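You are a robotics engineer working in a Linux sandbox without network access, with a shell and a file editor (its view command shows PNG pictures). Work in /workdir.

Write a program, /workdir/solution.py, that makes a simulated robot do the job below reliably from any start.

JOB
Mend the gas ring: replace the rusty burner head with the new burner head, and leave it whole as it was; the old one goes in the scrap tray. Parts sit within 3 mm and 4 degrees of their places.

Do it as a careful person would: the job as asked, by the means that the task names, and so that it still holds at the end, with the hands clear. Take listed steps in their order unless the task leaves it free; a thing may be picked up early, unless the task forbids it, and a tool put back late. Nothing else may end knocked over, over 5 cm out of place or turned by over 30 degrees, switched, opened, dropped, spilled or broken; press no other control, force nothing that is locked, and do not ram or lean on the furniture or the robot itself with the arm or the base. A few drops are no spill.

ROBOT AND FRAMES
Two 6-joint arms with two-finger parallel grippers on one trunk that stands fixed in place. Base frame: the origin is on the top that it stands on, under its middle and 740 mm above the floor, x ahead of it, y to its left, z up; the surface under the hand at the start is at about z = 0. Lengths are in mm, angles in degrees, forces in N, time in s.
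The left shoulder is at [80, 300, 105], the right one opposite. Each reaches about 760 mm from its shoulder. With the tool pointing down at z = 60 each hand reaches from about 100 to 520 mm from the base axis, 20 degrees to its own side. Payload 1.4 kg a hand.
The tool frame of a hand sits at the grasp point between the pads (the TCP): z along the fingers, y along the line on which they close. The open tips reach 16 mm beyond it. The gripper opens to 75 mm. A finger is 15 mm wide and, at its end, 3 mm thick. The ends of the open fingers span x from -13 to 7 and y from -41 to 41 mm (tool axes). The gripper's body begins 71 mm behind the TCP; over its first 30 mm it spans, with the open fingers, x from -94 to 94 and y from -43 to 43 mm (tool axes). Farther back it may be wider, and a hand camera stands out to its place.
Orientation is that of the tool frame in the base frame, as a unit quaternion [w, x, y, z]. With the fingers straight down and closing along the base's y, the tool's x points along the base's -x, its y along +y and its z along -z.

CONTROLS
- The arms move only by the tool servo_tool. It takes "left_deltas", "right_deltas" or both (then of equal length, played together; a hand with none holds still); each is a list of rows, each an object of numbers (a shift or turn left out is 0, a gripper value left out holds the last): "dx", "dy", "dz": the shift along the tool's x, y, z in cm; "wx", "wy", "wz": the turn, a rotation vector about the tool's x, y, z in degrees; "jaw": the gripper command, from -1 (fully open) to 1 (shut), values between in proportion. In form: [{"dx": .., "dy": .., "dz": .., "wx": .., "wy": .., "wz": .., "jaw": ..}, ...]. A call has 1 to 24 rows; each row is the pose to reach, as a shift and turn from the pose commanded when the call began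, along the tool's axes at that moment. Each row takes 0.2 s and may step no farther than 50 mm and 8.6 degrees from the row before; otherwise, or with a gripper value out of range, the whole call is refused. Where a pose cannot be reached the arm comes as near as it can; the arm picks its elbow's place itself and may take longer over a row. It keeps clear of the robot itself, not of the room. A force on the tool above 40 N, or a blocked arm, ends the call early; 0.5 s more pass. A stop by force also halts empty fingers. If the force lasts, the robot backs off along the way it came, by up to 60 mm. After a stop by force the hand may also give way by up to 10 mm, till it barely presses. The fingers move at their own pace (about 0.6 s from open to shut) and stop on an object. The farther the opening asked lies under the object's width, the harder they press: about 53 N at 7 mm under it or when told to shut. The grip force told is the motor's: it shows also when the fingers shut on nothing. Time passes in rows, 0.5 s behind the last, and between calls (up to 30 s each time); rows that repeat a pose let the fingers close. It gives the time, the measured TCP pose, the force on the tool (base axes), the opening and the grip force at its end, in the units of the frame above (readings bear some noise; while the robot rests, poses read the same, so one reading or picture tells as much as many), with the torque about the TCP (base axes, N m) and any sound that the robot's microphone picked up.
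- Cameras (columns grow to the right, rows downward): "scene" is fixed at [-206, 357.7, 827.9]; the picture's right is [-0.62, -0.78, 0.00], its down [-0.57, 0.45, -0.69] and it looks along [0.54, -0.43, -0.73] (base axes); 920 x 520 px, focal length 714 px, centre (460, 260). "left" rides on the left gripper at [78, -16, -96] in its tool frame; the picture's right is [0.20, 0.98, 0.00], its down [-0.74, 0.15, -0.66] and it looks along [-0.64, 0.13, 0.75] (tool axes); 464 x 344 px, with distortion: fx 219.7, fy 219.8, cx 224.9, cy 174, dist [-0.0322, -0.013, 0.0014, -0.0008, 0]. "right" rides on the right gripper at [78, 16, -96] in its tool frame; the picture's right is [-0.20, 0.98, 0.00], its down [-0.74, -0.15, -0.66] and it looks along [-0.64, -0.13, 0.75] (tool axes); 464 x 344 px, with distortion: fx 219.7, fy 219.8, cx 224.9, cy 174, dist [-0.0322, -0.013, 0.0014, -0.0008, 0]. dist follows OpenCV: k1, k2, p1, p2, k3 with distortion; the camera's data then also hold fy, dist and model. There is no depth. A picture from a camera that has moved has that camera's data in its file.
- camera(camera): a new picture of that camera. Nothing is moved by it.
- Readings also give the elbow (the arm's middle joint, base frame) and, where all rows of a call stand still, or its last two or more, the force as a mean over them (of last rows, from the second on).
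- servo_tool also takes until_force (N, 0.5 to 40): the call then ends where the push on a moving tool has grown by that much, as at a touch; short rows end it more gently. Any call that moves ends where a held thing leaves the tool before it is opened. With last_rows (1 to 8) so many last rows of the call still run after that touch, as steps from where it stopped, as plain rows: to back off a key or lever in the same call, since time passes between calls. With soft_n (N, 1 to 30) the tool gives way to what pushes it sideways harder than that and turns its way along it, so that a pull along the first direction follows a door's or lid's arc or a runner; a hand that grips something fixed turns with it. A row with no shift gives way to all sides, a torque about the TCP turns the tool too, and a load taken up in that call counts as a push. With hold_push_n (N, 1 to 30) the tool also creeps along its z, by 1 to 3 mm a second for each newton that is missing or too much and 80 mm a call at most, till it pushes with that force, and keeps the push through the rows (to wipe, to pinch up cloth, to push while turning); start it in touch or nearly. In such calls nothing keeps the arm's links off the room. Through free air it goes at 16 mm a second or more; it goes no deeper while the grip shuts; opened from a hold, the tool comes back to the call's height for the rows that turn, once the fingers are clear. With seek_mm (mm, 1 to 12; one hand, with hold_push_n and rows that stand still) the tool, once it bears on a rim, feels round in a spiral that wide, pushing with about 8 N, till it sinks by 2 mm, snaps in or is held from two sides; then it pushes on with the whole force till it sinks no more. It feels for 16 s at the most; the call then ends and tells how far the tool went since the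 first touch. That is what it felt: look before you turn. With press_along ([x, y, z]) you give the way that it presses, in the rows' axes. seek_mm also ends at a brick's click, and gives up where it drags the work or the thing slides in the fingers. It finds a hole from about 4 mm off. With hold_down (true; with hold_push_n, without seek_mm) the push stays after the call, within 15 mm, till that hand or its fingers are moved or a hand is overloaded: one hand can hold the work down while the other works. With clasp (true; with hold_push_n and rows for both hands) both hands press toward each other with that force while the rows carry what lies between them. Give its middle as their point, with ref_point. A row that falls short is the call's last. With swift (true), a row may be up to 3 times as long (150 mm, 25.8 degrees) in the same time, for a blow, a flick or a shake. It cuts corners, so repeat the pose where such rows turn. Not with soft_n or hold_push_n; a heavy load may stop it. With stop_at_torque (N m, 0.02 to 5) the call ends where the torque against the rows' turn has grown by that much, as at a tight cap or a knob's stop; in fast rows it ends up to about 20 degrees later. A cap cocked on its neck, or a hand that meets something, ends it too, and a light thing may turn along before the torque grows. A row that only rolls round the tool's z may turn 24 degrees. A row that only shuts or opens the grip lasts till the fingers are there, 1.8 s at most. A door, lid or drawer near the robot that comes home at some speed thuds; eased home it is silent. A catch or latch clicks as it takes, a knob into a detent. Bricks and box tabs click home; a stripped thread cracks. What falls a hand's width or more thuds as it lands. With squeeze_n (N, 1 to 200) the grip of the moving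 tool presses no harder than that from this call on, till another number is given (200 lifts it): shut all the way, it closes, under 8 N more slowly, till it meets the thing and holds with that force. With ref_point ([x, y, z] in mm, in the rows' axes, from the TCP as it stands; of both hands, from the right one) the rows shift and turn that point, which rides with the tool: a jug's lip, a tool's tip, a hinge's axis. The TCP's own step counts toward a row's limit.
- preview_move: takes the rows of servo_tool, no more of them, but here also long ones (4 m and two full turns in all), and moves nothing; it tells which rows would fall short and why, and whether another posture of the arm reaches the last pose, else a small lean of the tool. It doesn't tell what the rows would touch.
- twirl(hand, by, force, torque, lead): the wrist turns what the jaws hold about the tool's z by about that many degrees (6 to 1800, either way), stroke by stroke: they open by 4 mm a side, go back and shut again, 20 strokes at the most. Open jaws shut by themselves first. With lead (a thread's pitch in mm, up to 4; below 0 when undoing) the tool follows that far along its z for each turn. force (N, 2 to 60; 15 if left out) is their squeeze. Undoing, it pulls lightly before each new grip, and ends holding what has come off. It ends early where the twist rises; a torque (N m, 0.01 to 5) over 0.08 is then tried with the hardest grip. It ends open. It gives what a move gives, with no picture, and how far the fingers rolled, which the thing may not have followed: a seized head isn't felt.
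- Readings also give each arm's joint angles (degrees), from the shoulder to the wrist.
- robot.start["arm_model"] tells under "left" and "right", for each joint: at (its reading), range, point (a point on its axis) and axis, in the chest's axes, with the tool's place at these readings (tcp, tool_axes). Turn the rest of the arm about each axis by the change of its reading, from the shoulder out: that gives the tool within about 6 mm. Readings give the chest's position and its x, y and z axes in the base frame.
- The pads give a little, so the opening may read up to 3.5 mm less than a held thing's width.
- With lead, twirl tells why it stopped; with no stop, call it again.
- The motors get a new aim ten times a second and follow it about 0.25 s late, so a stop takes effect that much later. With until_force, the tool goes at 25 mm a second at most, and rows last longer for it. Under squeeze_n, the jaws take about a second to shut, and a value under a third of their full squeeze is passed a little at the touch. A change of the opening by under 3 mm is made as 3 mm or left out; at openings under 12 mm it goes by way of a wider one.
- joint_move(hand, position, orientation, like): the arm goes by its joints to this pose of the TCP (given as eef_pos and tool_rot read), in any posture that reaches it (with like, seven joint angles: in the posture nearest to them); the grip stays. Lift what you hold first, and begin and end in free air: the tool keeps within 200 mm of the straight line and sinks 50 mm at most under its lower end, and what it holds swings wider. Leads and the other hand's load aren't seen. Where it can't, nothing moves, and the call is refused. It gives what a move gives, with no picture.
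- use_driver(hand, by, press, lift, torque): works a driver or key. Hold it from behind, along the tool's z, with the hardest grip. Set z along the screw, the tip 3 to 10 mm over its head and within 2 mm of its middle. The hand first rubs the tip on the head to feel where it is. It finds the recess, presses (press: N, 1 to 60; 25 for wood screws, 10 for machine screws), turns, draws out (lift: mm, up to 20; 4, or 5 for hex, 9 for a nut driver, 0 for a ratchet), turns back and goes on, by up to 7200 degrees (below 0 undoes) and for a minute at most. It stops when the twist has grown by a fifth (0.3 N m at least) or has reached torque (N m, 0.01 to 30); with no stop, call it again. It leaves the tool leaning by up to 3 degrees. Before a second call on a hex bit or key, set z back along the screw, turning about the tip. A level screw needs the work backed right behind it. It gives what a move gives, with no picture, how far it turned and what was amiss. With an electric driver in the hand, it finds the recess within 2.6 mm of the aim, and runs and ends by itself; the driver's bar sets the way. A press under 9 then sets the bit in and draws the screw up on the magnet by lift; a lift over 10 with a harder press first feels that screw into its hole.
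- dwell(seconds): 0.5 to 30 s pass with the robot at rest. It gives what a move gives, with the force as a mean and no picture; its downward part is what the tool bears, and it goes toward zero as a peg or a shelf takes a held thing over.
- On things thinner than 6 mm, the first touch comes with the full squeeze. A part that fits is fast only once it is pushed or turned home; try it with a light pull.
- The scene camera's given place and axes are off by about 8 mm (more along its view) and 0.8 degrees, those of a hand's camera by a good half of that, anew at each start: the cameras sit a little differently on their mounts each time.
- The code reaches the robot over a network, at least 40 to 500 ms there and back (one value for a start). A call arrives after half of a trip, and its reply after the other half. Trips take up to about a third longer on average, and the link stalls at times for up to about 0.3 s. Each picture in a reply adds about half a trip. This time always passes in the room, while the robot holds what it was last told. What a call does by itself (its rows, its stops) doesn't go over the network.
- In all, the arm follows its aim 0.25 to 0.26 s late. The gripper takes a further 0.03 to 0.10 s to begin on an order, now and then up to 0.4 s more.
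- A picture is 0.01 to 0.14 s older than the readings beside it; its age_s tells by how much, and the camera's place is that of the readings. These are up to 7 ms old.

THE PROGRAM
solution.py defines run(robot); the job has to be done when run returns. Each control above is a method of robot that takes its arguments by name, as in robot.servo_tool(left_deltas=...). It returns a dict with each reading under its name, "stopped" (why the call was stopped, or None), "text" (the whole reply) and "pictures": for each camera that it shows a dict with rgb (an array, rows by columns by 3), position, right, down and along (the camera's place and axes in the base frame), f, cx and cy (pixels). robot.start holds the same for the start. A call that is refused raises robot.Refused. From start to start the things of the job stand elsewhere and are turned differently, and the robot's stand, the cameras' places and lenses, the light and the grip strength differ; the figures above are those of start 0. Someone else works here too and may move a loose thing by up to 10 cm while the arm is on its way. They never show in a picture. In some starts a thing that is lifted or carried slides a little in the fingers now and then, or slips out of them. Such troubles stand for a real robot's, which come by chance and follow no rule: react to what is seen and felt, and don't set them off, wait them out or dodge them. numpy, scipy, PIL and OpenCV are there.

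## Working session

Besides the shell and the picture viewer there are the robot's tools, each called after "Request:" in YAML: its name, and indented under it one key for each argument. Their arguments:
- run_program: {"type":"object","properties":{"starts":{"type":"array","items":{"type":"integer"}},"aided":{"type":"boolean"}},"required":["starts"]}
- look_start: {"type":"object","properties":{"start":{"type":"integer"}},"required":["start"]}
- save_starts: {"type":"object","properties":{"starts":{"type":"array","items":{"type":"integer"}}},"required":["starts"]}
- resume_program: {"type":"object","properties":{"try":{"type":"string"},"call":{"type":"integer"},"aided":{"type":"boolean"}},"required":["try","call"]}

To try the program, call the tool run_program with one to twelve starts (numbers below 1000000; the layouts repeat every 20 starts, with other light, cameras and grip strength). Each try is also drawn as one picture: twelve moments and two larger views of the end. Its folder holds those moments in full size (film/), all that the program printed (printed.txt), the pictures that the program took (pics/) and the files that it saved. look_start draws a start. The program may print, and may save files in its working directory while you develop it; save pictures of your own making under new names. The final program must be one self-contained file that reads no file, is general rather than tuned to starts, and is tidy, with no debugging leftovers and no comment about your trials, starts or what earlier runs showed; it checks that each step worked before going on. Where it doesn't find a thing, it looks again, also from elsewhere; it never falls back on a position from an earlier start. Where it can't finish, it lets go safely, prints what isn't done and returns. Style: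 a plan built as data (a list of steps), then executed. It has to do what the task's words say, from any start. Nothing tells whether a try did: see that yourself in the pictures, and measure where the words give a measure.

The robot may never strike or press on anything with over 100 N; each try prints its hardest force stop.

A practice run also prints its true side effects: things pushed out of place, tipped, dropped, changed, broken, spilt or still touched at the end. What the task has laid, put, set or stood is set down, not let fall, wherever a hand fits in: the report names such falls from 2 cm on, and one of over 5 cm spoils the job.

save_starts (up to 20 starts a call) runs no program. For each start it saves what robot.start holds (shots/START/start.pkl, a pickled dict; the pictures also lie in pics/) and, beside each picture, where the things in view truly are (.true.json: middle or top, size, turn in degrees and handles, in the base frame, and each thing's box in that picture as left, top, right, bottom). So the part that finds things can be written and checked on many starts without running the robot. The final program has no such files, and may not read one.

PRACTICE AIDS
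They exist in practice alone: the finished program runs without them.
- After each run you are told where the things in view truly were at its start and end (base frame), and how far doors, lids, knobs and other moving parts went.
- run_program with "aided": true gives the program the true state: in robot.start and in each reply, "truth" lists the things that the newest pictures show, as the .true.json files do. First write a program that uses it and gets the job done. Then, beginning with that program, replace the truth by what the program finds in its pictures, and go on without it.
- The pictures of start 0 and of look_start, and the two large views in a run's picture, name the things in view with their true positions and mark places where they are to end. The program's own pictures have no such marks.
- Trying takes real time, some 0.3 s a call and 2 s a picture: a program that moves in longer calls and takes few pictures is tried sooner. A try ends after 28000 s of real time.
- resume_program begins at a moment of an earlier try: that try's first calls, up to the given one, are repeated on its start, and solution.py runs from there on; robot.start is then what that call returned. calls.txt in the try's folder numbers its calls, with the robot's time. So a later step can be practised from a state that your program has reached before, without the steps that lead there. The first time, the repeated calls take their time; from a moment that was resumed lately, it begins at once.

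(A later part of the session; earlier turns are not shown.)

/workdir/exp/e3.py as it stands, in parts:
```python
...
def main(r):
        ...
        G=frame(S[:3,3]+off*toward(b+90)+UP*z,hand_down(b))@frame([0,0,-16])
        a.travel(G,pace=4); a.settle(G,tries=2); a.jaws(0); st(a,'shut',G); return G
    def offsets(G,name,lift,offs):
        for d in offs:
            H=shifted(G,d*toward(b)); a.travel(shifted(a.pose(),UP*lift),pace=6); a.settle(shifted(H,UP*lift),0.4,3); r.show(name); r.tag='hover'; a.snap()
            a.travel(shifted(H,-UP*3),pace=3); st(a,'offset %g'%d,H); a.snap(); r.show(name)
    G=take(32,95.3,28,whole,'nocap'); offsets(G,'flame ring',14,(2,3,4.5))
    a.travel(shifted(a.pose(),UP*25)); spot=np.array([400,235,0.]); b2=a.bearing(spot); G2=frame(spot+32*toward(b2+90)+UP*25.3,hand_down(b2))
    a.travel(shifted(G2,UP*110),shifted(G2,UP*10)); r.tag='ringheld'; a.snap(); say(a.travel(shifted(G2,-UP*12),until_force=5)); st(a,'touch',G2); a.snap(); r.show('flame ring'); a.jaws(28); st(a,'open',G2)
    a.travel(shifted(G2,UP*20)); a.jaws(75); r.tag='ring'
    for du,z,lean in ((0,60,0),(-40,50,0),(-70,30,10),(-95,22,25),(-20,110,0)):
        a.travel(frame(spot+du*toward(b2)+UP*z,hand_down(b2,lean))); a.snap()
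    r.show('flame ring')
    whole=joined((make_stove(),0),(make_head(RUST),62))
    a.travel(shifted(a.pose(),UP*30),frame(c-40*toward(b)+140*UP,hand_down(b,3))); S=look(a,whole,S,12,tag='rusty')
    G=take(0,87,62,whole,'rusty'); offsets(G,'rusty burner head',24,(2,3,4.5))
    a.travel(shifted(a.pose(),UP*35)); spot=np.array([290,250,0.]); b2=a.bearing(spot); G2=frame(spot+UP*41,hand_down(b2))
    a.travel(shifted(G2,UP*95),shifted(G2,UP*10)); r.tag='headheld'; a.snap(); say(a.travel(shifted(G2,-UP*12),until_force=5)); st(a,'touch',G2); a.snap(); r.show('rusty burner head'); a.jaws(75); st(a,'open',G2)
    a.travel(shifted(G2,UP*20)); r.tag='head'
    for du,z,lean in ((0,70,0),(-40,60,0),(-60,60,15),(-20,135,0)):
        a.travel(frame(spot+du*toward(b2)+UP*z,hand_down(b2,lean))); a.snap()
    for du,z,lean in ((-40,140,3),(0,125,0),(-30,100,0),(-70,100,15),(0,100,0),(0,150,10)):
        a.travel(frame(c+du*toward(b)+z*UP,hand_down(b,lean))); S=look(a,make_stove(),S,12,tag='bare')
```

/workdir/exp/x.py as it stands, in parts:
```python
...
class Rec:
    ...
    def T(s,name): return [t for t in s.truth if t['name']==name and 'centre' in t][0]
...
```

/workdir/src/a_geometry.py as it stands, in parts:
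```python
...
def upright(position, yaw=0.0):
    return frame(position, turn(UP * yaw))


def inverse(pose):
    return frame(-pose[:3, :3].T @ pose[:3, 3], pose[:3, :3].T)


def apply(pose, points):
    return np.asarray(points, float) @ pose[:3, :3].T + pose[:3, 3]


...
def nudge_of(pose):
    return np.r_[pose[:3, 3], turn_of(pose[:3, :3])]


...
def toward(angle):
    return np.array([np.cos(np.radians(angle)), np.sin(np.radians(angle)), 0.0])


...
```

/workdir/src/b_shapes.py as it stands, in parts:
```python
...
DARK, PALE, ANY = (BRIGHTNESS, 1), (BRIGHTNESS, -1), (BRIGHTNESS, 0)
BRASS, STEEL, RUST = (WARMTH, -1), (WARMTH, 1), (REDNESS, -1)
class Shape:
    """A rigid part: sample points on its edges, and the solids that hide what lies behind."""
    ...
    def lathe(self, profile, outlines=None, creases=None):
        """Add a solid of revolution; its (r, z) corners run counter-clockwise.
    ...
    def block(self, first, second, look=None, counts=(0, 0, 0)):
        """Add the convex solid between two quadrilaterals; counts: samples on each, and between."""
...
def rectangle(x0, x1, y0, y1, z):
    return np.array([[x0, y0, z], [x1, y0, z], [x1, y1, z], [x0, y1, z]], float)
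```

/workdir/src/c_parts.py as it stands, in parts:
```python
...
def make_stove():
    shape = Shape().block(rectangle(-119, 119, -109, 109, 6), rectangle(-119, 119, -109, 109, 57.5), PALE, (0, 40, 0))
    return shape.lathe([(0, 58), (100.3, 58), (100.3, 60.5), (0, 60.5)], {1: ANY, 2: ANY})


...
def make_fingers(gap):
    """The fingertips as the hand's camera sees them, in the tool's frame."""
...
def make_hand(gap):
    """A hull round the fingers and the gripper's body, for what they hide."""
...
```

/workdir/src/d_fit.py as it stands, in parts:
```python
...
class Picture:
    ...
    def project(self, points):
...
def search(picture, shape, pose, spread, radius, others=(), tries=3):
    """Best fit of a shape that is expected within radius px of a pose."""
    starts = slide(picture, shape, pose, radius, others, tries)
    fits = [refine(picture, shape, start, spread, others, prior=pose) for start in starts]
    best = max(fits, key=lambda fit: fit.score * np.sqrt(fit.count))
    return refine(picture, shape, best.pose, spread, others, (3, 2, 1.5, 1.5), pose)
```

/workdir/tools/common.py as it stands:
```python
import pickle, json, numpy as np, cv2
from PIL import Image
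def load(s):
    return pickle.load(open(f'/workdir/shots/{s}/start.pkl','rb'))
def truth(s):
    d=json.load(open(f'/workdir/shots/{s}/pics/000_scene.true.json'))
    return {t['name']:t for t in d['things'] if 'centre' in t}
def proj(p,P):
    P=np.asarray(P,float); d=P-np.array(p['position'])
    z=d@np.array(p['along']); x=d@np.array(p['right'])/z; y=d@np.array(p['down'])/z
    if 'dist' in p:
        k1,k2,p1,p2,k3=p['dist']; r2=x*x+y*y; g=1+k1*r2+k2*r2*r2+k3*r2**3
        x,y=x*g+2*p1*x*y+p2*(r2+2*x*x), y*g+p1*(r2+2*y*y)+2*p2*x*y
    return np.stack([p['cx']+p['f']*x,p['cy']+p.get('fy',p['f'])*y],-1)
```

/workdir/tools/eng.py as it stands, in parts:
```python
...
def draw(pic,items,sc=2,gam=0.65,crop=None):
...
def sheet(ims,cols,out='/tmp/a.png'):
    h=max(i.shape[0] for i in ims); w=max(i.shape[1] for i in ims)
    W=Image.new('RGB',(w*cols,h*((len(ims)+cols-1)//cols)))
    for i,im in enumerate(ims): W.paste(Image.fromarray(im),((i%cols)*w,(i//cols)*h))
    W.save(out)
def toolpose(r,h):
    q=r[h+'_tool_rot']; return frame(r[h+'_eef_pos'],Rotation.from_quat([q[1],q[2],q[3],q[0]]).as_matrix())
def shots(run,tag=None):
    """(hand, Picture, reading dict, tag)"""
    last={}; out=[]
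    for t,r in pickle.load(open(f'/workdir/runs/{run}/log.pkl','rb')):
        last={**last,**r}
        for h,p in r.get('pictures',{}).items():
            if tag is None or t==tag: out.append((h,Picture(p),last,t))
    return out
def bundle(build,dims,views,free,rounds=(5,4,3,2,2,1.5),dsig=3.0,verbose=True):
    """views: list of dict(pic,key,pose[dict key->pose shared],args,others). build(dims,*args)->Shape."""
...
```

View /tmp/a.png

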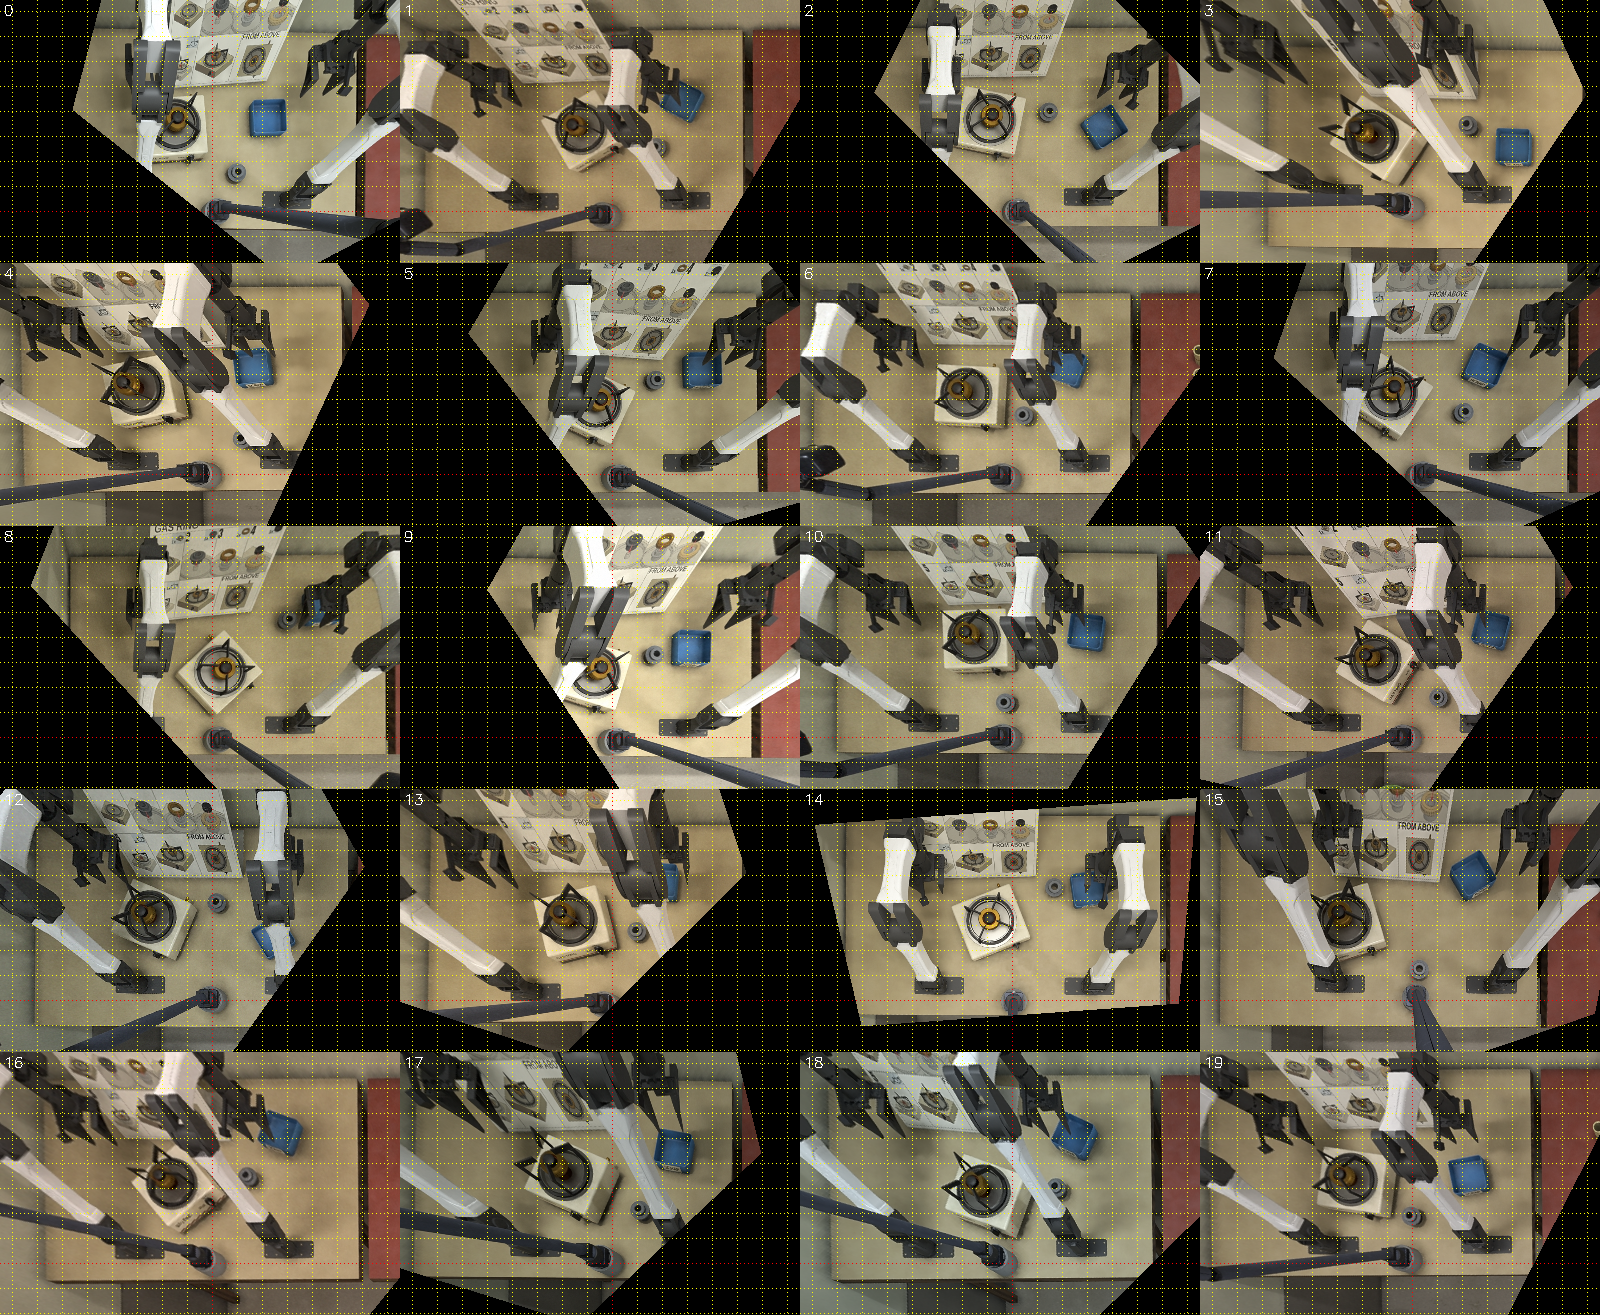

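```bash
cd /workdir
cd tools && python - <<'E'
from eng import *
S=shots('006_start1')
print([(i,t) for i,(h,p,r,t) in enumerate(S)])
sel=[i for i,(h,p,r,t) in enumerate(S) if t in('ring','head','bare','ringheld','headheld')]
ims=[]
for i in sel:
    im=np.ascontiguousarray(S[i][1].rgb.astype(np.uint8)); cv2.putText(im,f'{i} {S[i][3]}',(3,15),0,0.5,(255,255,0),1); ims.append(im)
sheet(ims,4)
E
```

```text
[(0, 'start'), (1, 'pic'), (2, 'pic'), (3, 'nocap'), (4, 'nocap'), (5, 'nocap'), (6, 'hover'), (7, 'hover'), (8, 'hover'), (9, 'hover'), (10, 'hover'), (11, 'hover'), (12, 'ringheld'), (13, 'ringheld'), (14, 'ring'), (15, 'ring'), (16, 'ring'), (17, 'ring'), (18, 'ring'), (19, 'rusty'), (20, 'rusty'), (21, 'rusty'), (22, 'hover'), (23, 'hover'), (24, 'hover'), (25, 'hover'), (26, 'hover'), (27, 'hover'), (28, 'headheld'), (29, 'headheld'), (30, 'head'), (31, 'head'), (32, 'head'), (33, 'head'), (34, 'bare'), (35, 'bare'), (36, 'bare'), (37, 'bare'), (38, 'bare'), (39, 'bare')]
```

View /tmp/a.png

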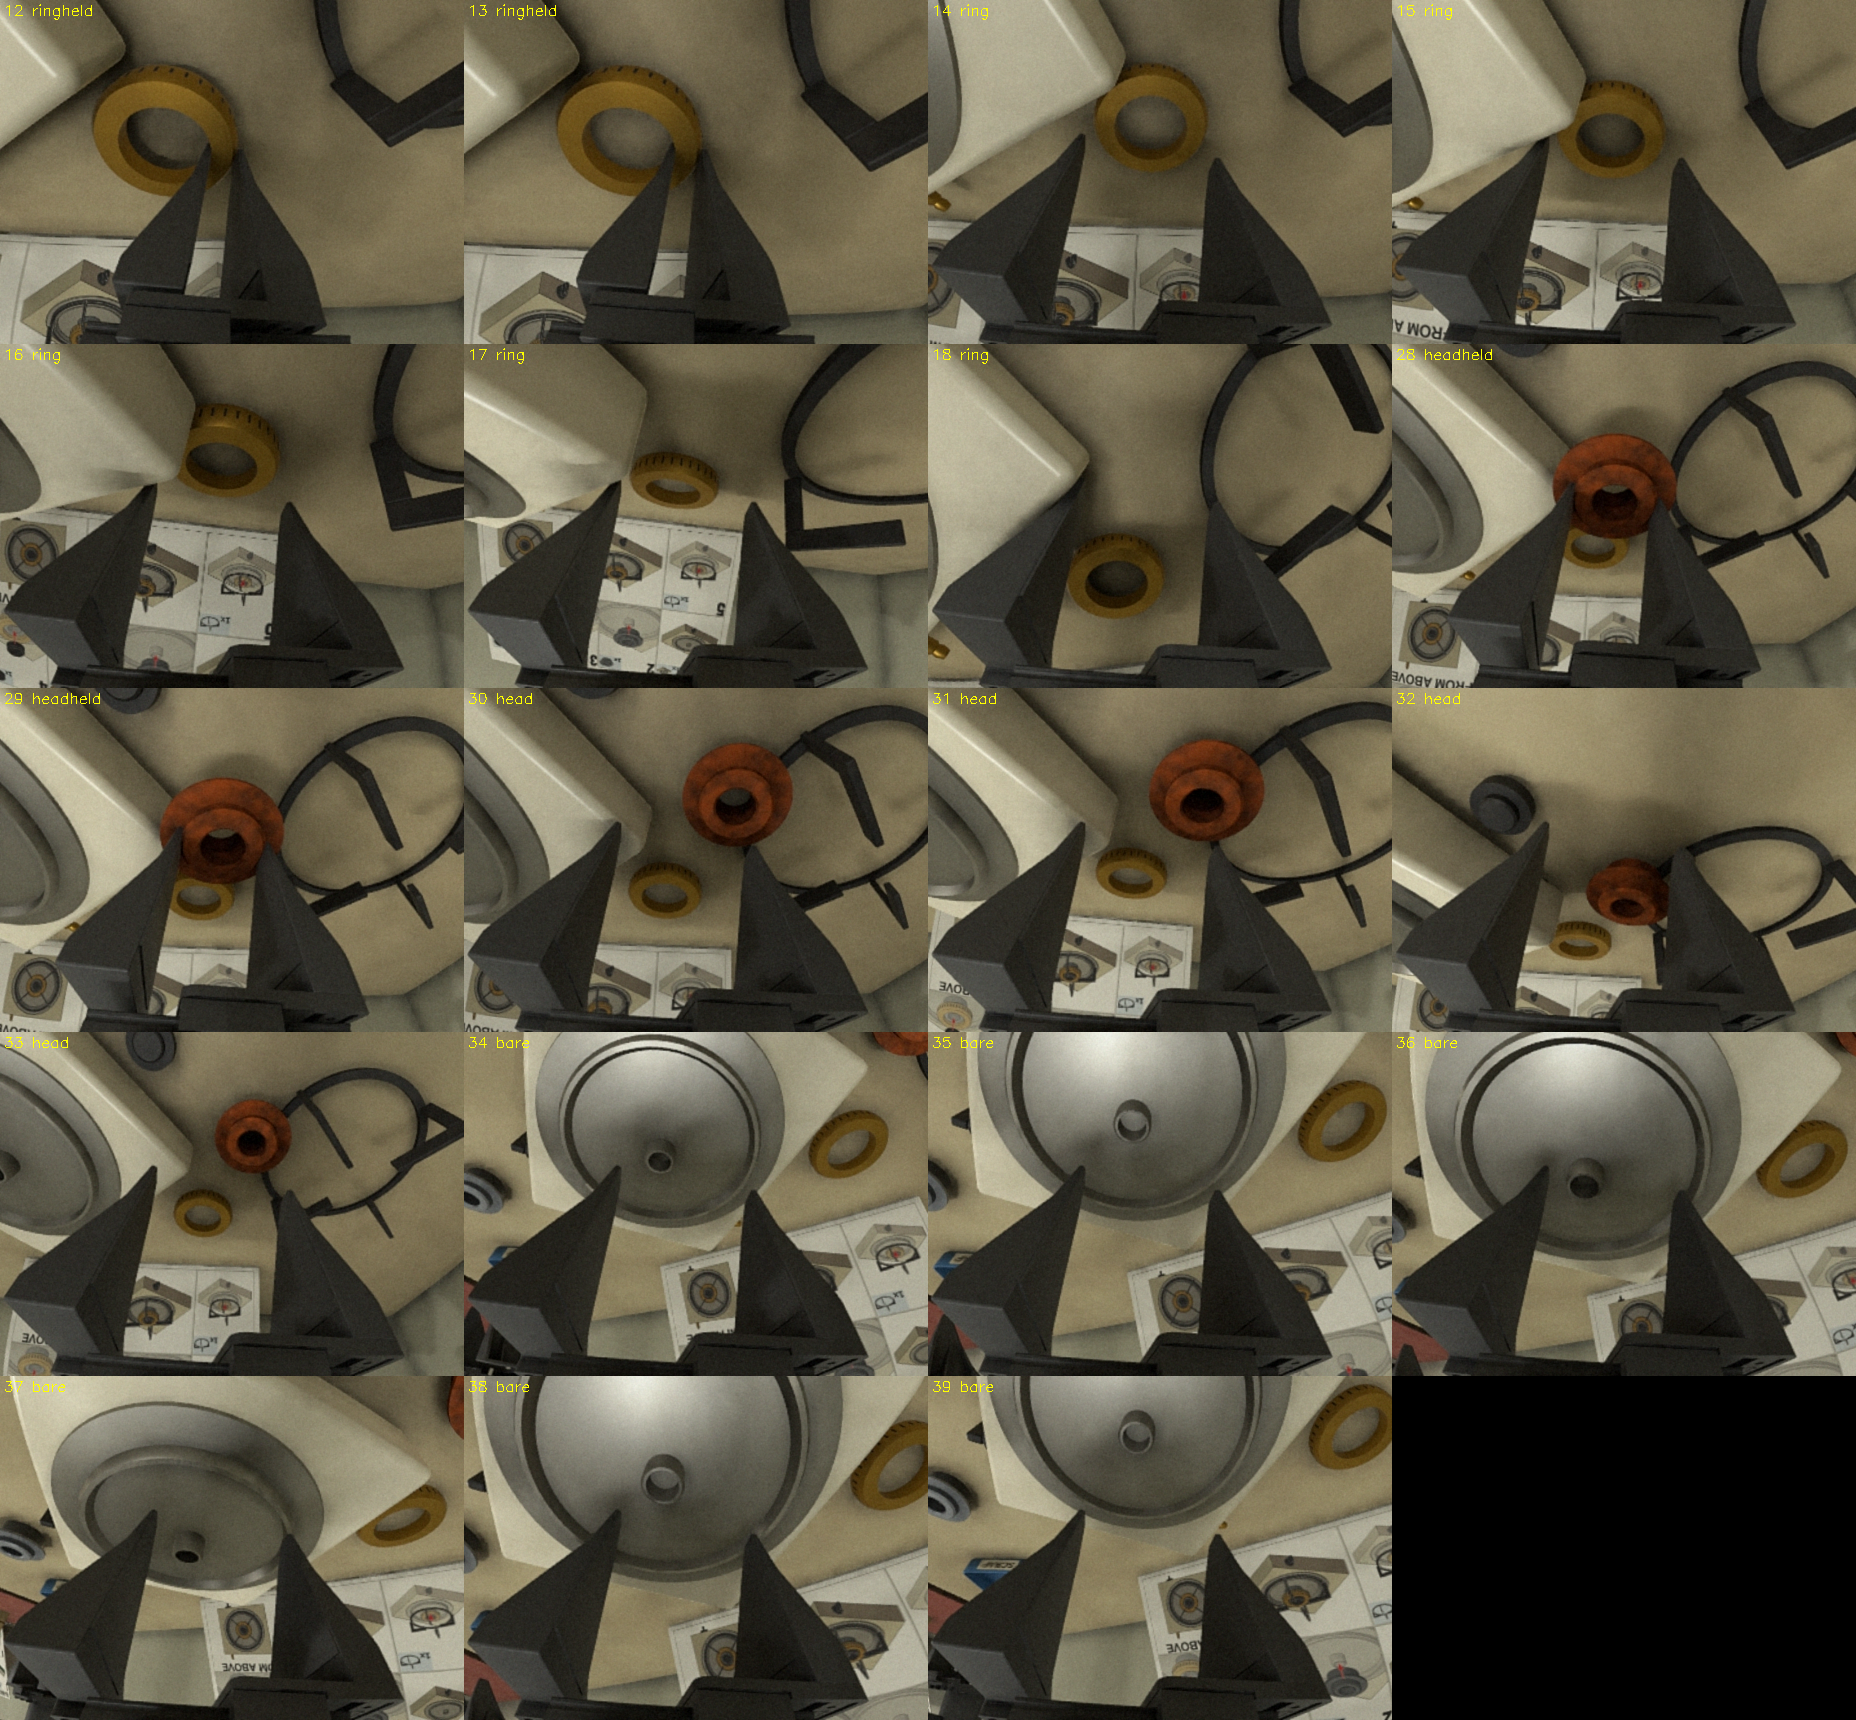

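```bash
cd /workdir/tools && cat > cal2.py <<'E'
from eng import *
np.set_printoptions(precision=1,suppress=True,linewidth=170)
S=shots('006_start1')
def mount(i):
    h,pic,r,t=S[i]; M=inverse(toolpose(r,h))@pic.told
    f=search(pic,make_fingers(r[h+'_finger_gap']),inverse(M),[4,4,4,.3,.3,.3],22); return inverse(f.pose)
M=mount(2)
def view(i,shape,world,spread,rad=30,**k):
    h,pic,r,t=S[i]; T=toolpose(r,h); oth=[(make_hand(r[h+'_finger_gap']),inverse(M))]
    f=search(pic,shape,inverse(T@M)@world,spread,rad,oth); 
    return dict(pic=pic,key=i,pose=f.pose,others=oth,T=T,score=f.score,**k)
def tr(i,name):
    t=[t for t in S[i][2]['truth'] if t['name']==name and 'centre' in t][0]; return t
E
cat > cal2a.py <<'E'
from cal2 import *
def stove(d):
    s=Shape().block(rectangle(-d['bx'],d['bx'],-d['by'],d['by'],6),rectangle(-d['bx'],d['bx'],-d['by'],d['by'],d['bz']),PALE,(0,40,0))
    s.lathe([(0,d['z0']),(d['r'],d['z0']),(d['r'],62),(0,62)],{1:ANY,2:ANY})
    s.lathe([(d['li'],62),(d['lo'],62),(d['lo2'],d['lz']),(d['li2'],d['lz'])],{3:ANY},{3:ANY})
    s.edges=np.vstack([s.edges,Shape().lathe([(0,62),(d['li'],62),(d['li2'],d['lz']),(d['li2']+1,d['lz']),(d['li2']+1,61),(0,61)][::-1],{},{4:ANY}).edges])
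    s.lathe([(d['si'],62),(d['so'],62),(d['so'],78),(d['si'],78)],{3:ANY},{3:ANY})
    return s
D=dict(bx=119,by=109,bz=57.5,z0=59,r=100.3,li=73,li2=73,lo=78,lo2=78,lz=67,si=9,so=11.5)
t=tr(34,'gas ring'); print(t)
W=upright([*(np.array(t['centre'][:2])-12*toward(t['yaw']+90)[:2]),0],t['yaw'])
V=[view(i,make_stove(),W,[20,20,20,6,6,6]) for i in range(34,40)]
print([round(v['score'],2) for v in V])
sheet([draw(v['pic'],[(stove(D),v['pose'],v['others'])],3,crop=(0,0,400,240)) for v in V[:4]],2,'/tmp/b.png')
D,P=bundle(stove,D,V,['bx','by','bz','z0','r','li','li2','lz','si'])
sheet([draw(v['pic'],[(stove(D),P[v['key']],v['others'])],2,crop=(0,0,464,240)) for v in V],2)
for v in V: print(nudge_of(inverse(W)@v['T']@M@P[v['key']]))
E
python cal2a.py
```

```text
{'name': 'gas ring', 'centre': [309.0, 76.0, 39.0], 'size': [240.0, 244.0, 78.0], 'yaw': -48.0, 'tilt': 0, 'foot_top_z': [0.0, 78.0]}
[0.83, 0.79, 0.8, 0.85, 0.77, 0.78]
score 0.65 min 0.59 bx=116.54(1.03) by=106.20(0.91) bz=57.82(0.27) z0=59.65(0.54) r=97.16(0.80) li=70.68(0.58) li2=70.86(0.63) lz=67.06(0.22) si=8.63(0.09)
[ 0.8  1.   5.9  1.6 -0.6 -2.7]
[ 0.8  1.1  4.9  1.4 -0.6 -2.8]
[ 1.7  0.3  5.3  1.5 -0.8 -2.6]
[ 0.5  1.   5.9  2.  -0.9 -1.9]
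[ 0.7  0.4  4.4  1.6 -0.6 -2.9]
[ 1.9  3.8  5.7  1.8 -0.7 -2.5]
```

View /tmp/a.png

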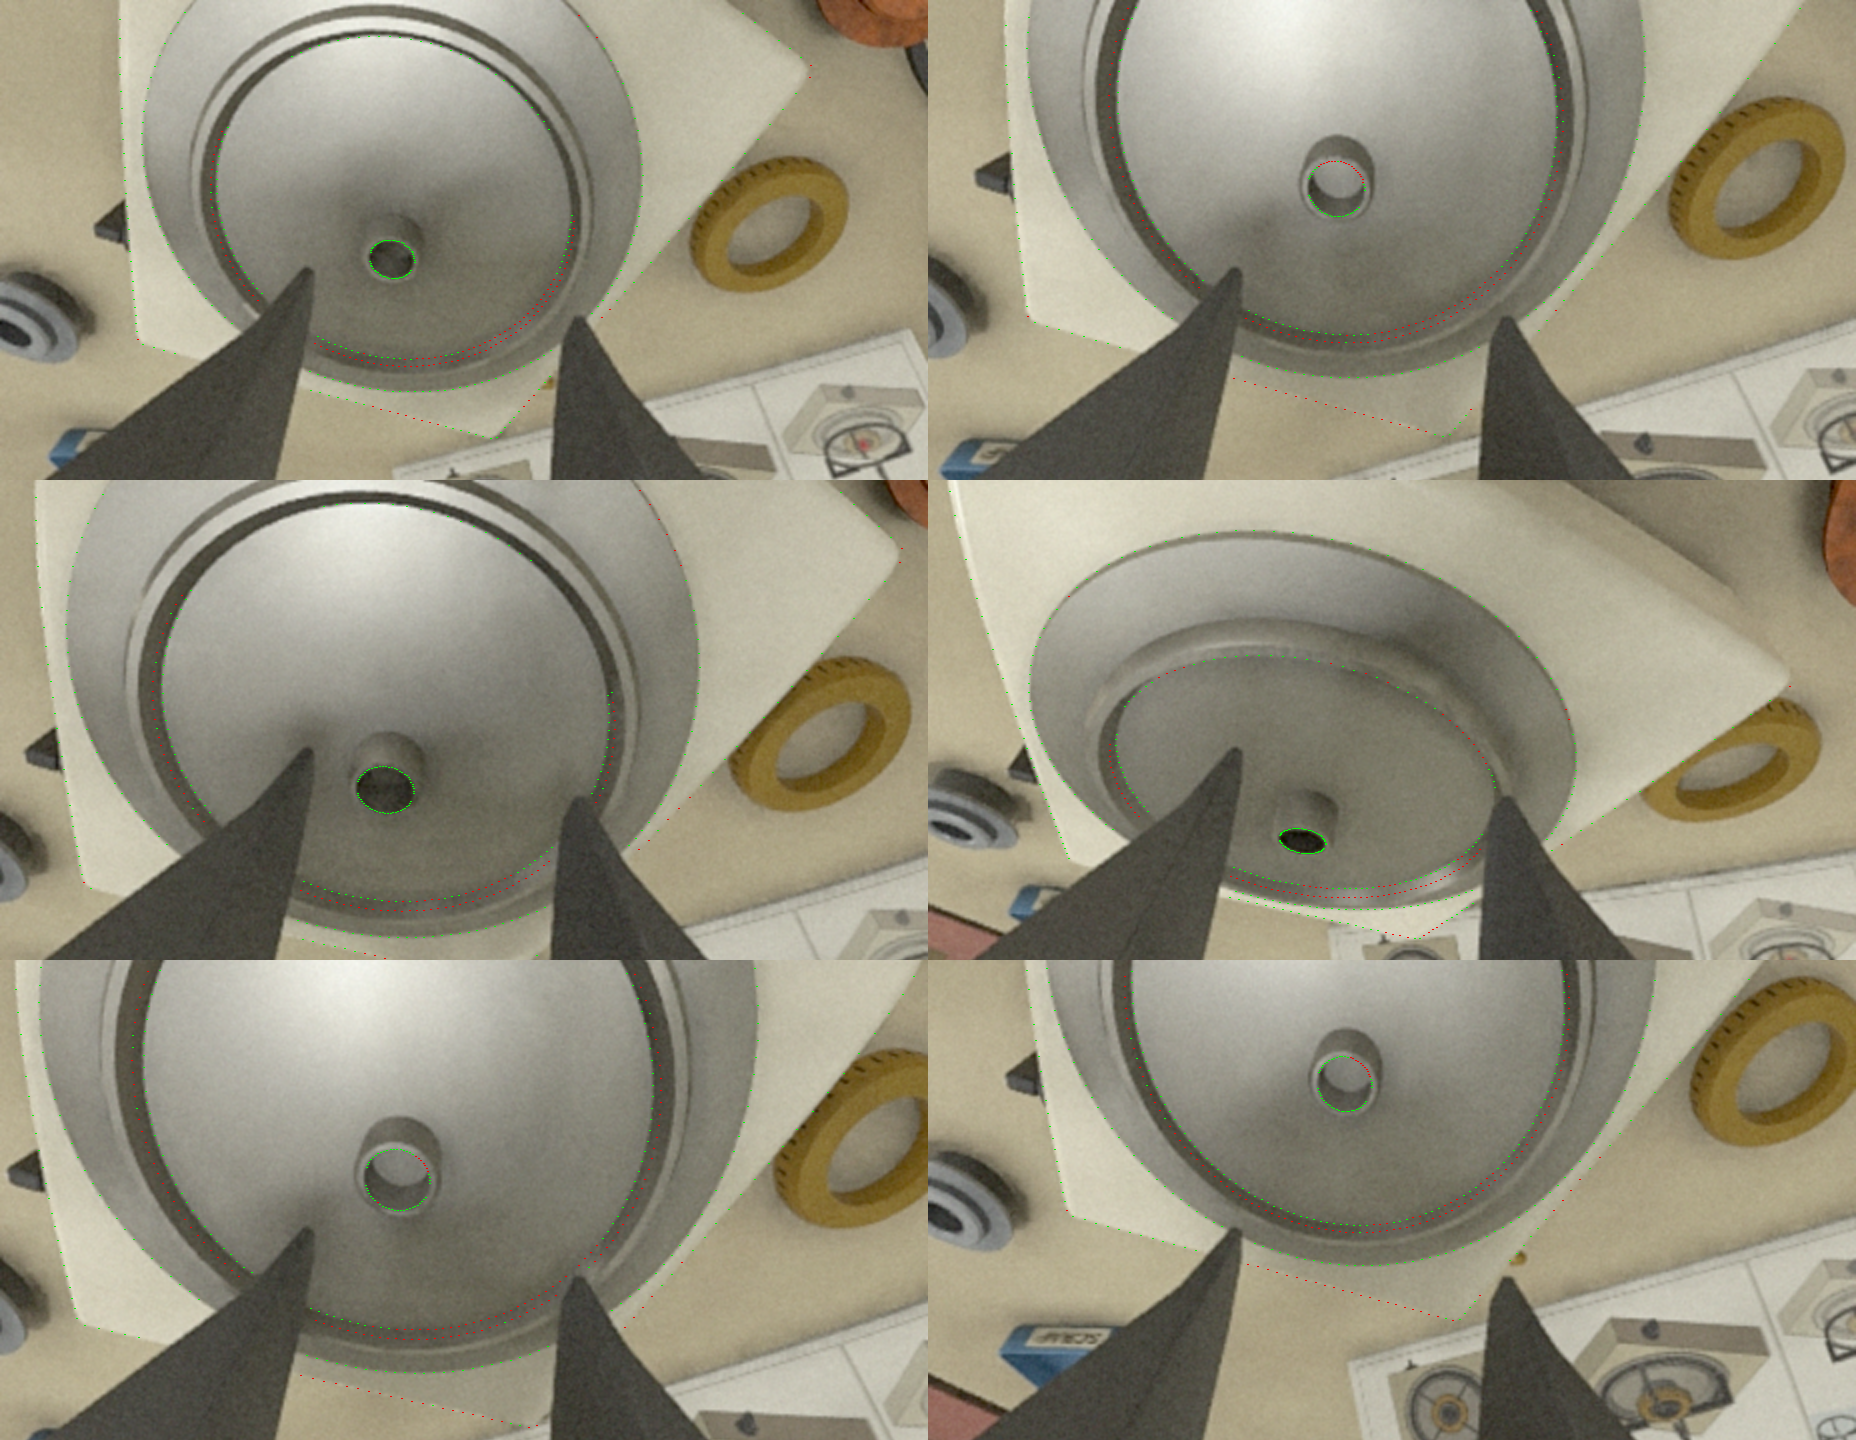

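```bash
cd /workdir/tools && cat > cal2a.py <<'E'
from cal2 import *
def stove(d):
    s=Shape().block(rectangle(-d['bx'],d['bx'],-d['by'],d['by'],6),rectangle(-d['bx'],d['bx'],-d['by'],d['by'],d['bz']),PALE,(0,40,0))
    s.lathe([(0,d['z0']),(d['r'],d['z0']),(d['r'],62),(d['lo'],62),(d['lo2'],d['lz']),(d['li2'],d['lz']),(d['li'],62),(0,62)],{1:ANY,2:ANY,5:ANY},{3:ANY,5:ANY,6:ANY})
    s.lathe([(d['si'],62),(d['so'],62),(d['so'],78),(d['si'],78)],{3:ANY},{3:ANY})
    return s
D=dict(bx=119,by=109,bz=57.5,z0=59.5,r=100,li=72.8,li2=75,lo=79,lo2=77,lz=69,si=9,so=11.5)
t=tr(34,'gas ring')
W=upright([*(np.array(t['centre'][:2])-12*toward(t['yaw']+90)[:2]),0],t['yaw'])
V=[view(i,make_stove(),W,[20,20,20,6,6,6]) for i in range(34,40)]
D,P=bundle(stove,D,V,['bx','by','bz','z0','li','li2','lz','si','lo'],rounds=(3,2,2,2,1.5,1.5))
sheet([draw(v['pic'],[(stove(D),P[v['key']],v['others'])],3,crop=(20,0,380,220)) for v in V[2:4]],1)
for v in V: print(nudge_of(inverse(W)@v['T']@M@P[v['key']]))
def ring(d):
    return Shape().lathe([(d['i'],0),(d['o'],0),(d['o2'],d['h']),(d['t'],15),(d['i2'],15)], {1: BRASS, 2: BRASS, 3: BRASS, 4: BRASS,0:BRASS}, {4: ANY})
R=dict(i=24.8,i2=24.8,o=40,o2=39.5,h=10,t=37.1)
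V=[]
for i in (12,13,14,15,16,17,18):
    t=tr(i,'flame ring'); V.append(view(i,ring(R),upright([*t['centre'][:2],t['foot_top_z'][0]]),[20,20,10,3,3,.01],spread_=0)); V[-1]['spread']=[10,10,10,2,2,.01]; V[-1]['W']=upright([*t['centre'][:2],t['foot_top_z'][0]])
R,P=bundle(ring,R,V,['i','i2','o2','h','t'])
for v in V: print(round(v['score'],2),nudge_of(inverse(v['W'])@v['T']@M@P[v['key']]))
def crop(v,P,z=10):
    c=v['pic'].project(apply(P[v['key']],[0,0,z])).astype(int); return (c[0]-80,max(0,c[1]-75),c[0]+80,c[1]+75)
ims=[draw(v['pic'],[(ring(R),P[v['key']],v['others'])],3,crop=crop(v,P)) for v in V[1:6:2]+V[6:]]
def head(d):
    return Shape().lathe([(d['bi'],0),(d['bo'],0),(d['bo'],d['f0']),(36,d['f0']),(36,d['f1']),(d['co'],d['f1']),(d['co2'],33),(d['bi2'],33)],{1:RUST,3:RUST,4:RUST,7:PALE},{7:ANY,6:ANY,5:ANY})
H=dict(bi=12.7,bi2=12.7,bo=26,f0=21,f1=24,co=24,co2=24)
V=[]
for i in (28,29,30,31,32,33):
    t=tr(i,'rusty burner head'); W=upright([*t['centre'][:2],t['foot_top_z'][0]]); V.append(view(i,head(H),W,[20,20,10,3,3,.01],W=W)); V[-1]['spread']=[10,10,10,2,2,.01]
H,P=bundle(head,H,V,['bi2','bo','f0','f1','co','co2'])
for v in V: print(round(v['score'],2),nudge_of(inverse(v['W'])@v['T']@M@P[v['key']]))
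ims+=[draw(v['pic'],[(head(H),P[v['key']],v['others'])],3,crop=crop(v,P,22)) for v in V[1:5]]
sheet(ims,4,'/tmp/b.png')
E
python cal2a.py
```

```text
score 0.80 min 0.71 bx=120.39(0.26) by=109.60(0.22) bz=57.34(0.28) z0=57.81(0.45) li=72.78(0.05) li2=75.64(0.06) lz=70.12(0.11) si=8.92(0.05) lo=78.36(0.15)
[ 4.1  1.5  1.   1.6 -0.5 -2.6]
[ 2.5  1.4  0.6  1.4 -0.5 -2.8]
[ 4.2  0.6  1.8  1.5 -0.7 -2.7]
[ 5.2  1.6  3.   1.9 -0.8 -1.9]
[ 2.3  0.6  0.8  1.5 -0.5 -2.9]
[ 3.8  4.1  1.1  1.8 -0.6 -2.5]
score 0.76 min 0.55 i=26.23(0.13) i2=25.01(0.07) o2=40.08(0.15) h=7.73(0.79) t=37.08(0.13)
0.63 [-0.4  0.9  1.   1.  -1.   0. ]
0.6 [-0.7 -0.1  0.1  1.3 -1.   0. ]
0.67 [ 1.   0.8 -0.1  1.7 -1.1  0. ]
0.68 [-0.4  0.1  0.5  1.9 -0.8  0. ]
0.63 [-2.3 -0.6 -0.7  1.9 -0.3  0. ]
0.49 [-1.2 -1.  -1.7  2.2 -0.7 -0. ]
0.82 [-2.  -5.  -0.2  0.7 -0.4  0. ]
score 0.83 min 0.69 bi2=12.89(0.07) bo=24.76(0.41) f0=23.57(0.37) f1=25.32(0.29) co=23.72(0.19) co2=24.04(0.14)
0.6 [ 1.8  1.1 -0.3  0.8 -3.   0. ]
0.62 [ 1.6  0.7  1.9 -0.5 -2.5 -0. ]
0.75 [ 3.7  5.7  5.4  9.6 -3.3  0.1]
0.69 [-0.1  5.9  5.8 10.2 -2.   0.1]
0.61 [ 2.2  2.9  7.  10.1 -2.3  0.1]
0.83 [ 3.1  7.7  5.7  9.5 -2.7  0.1]
```

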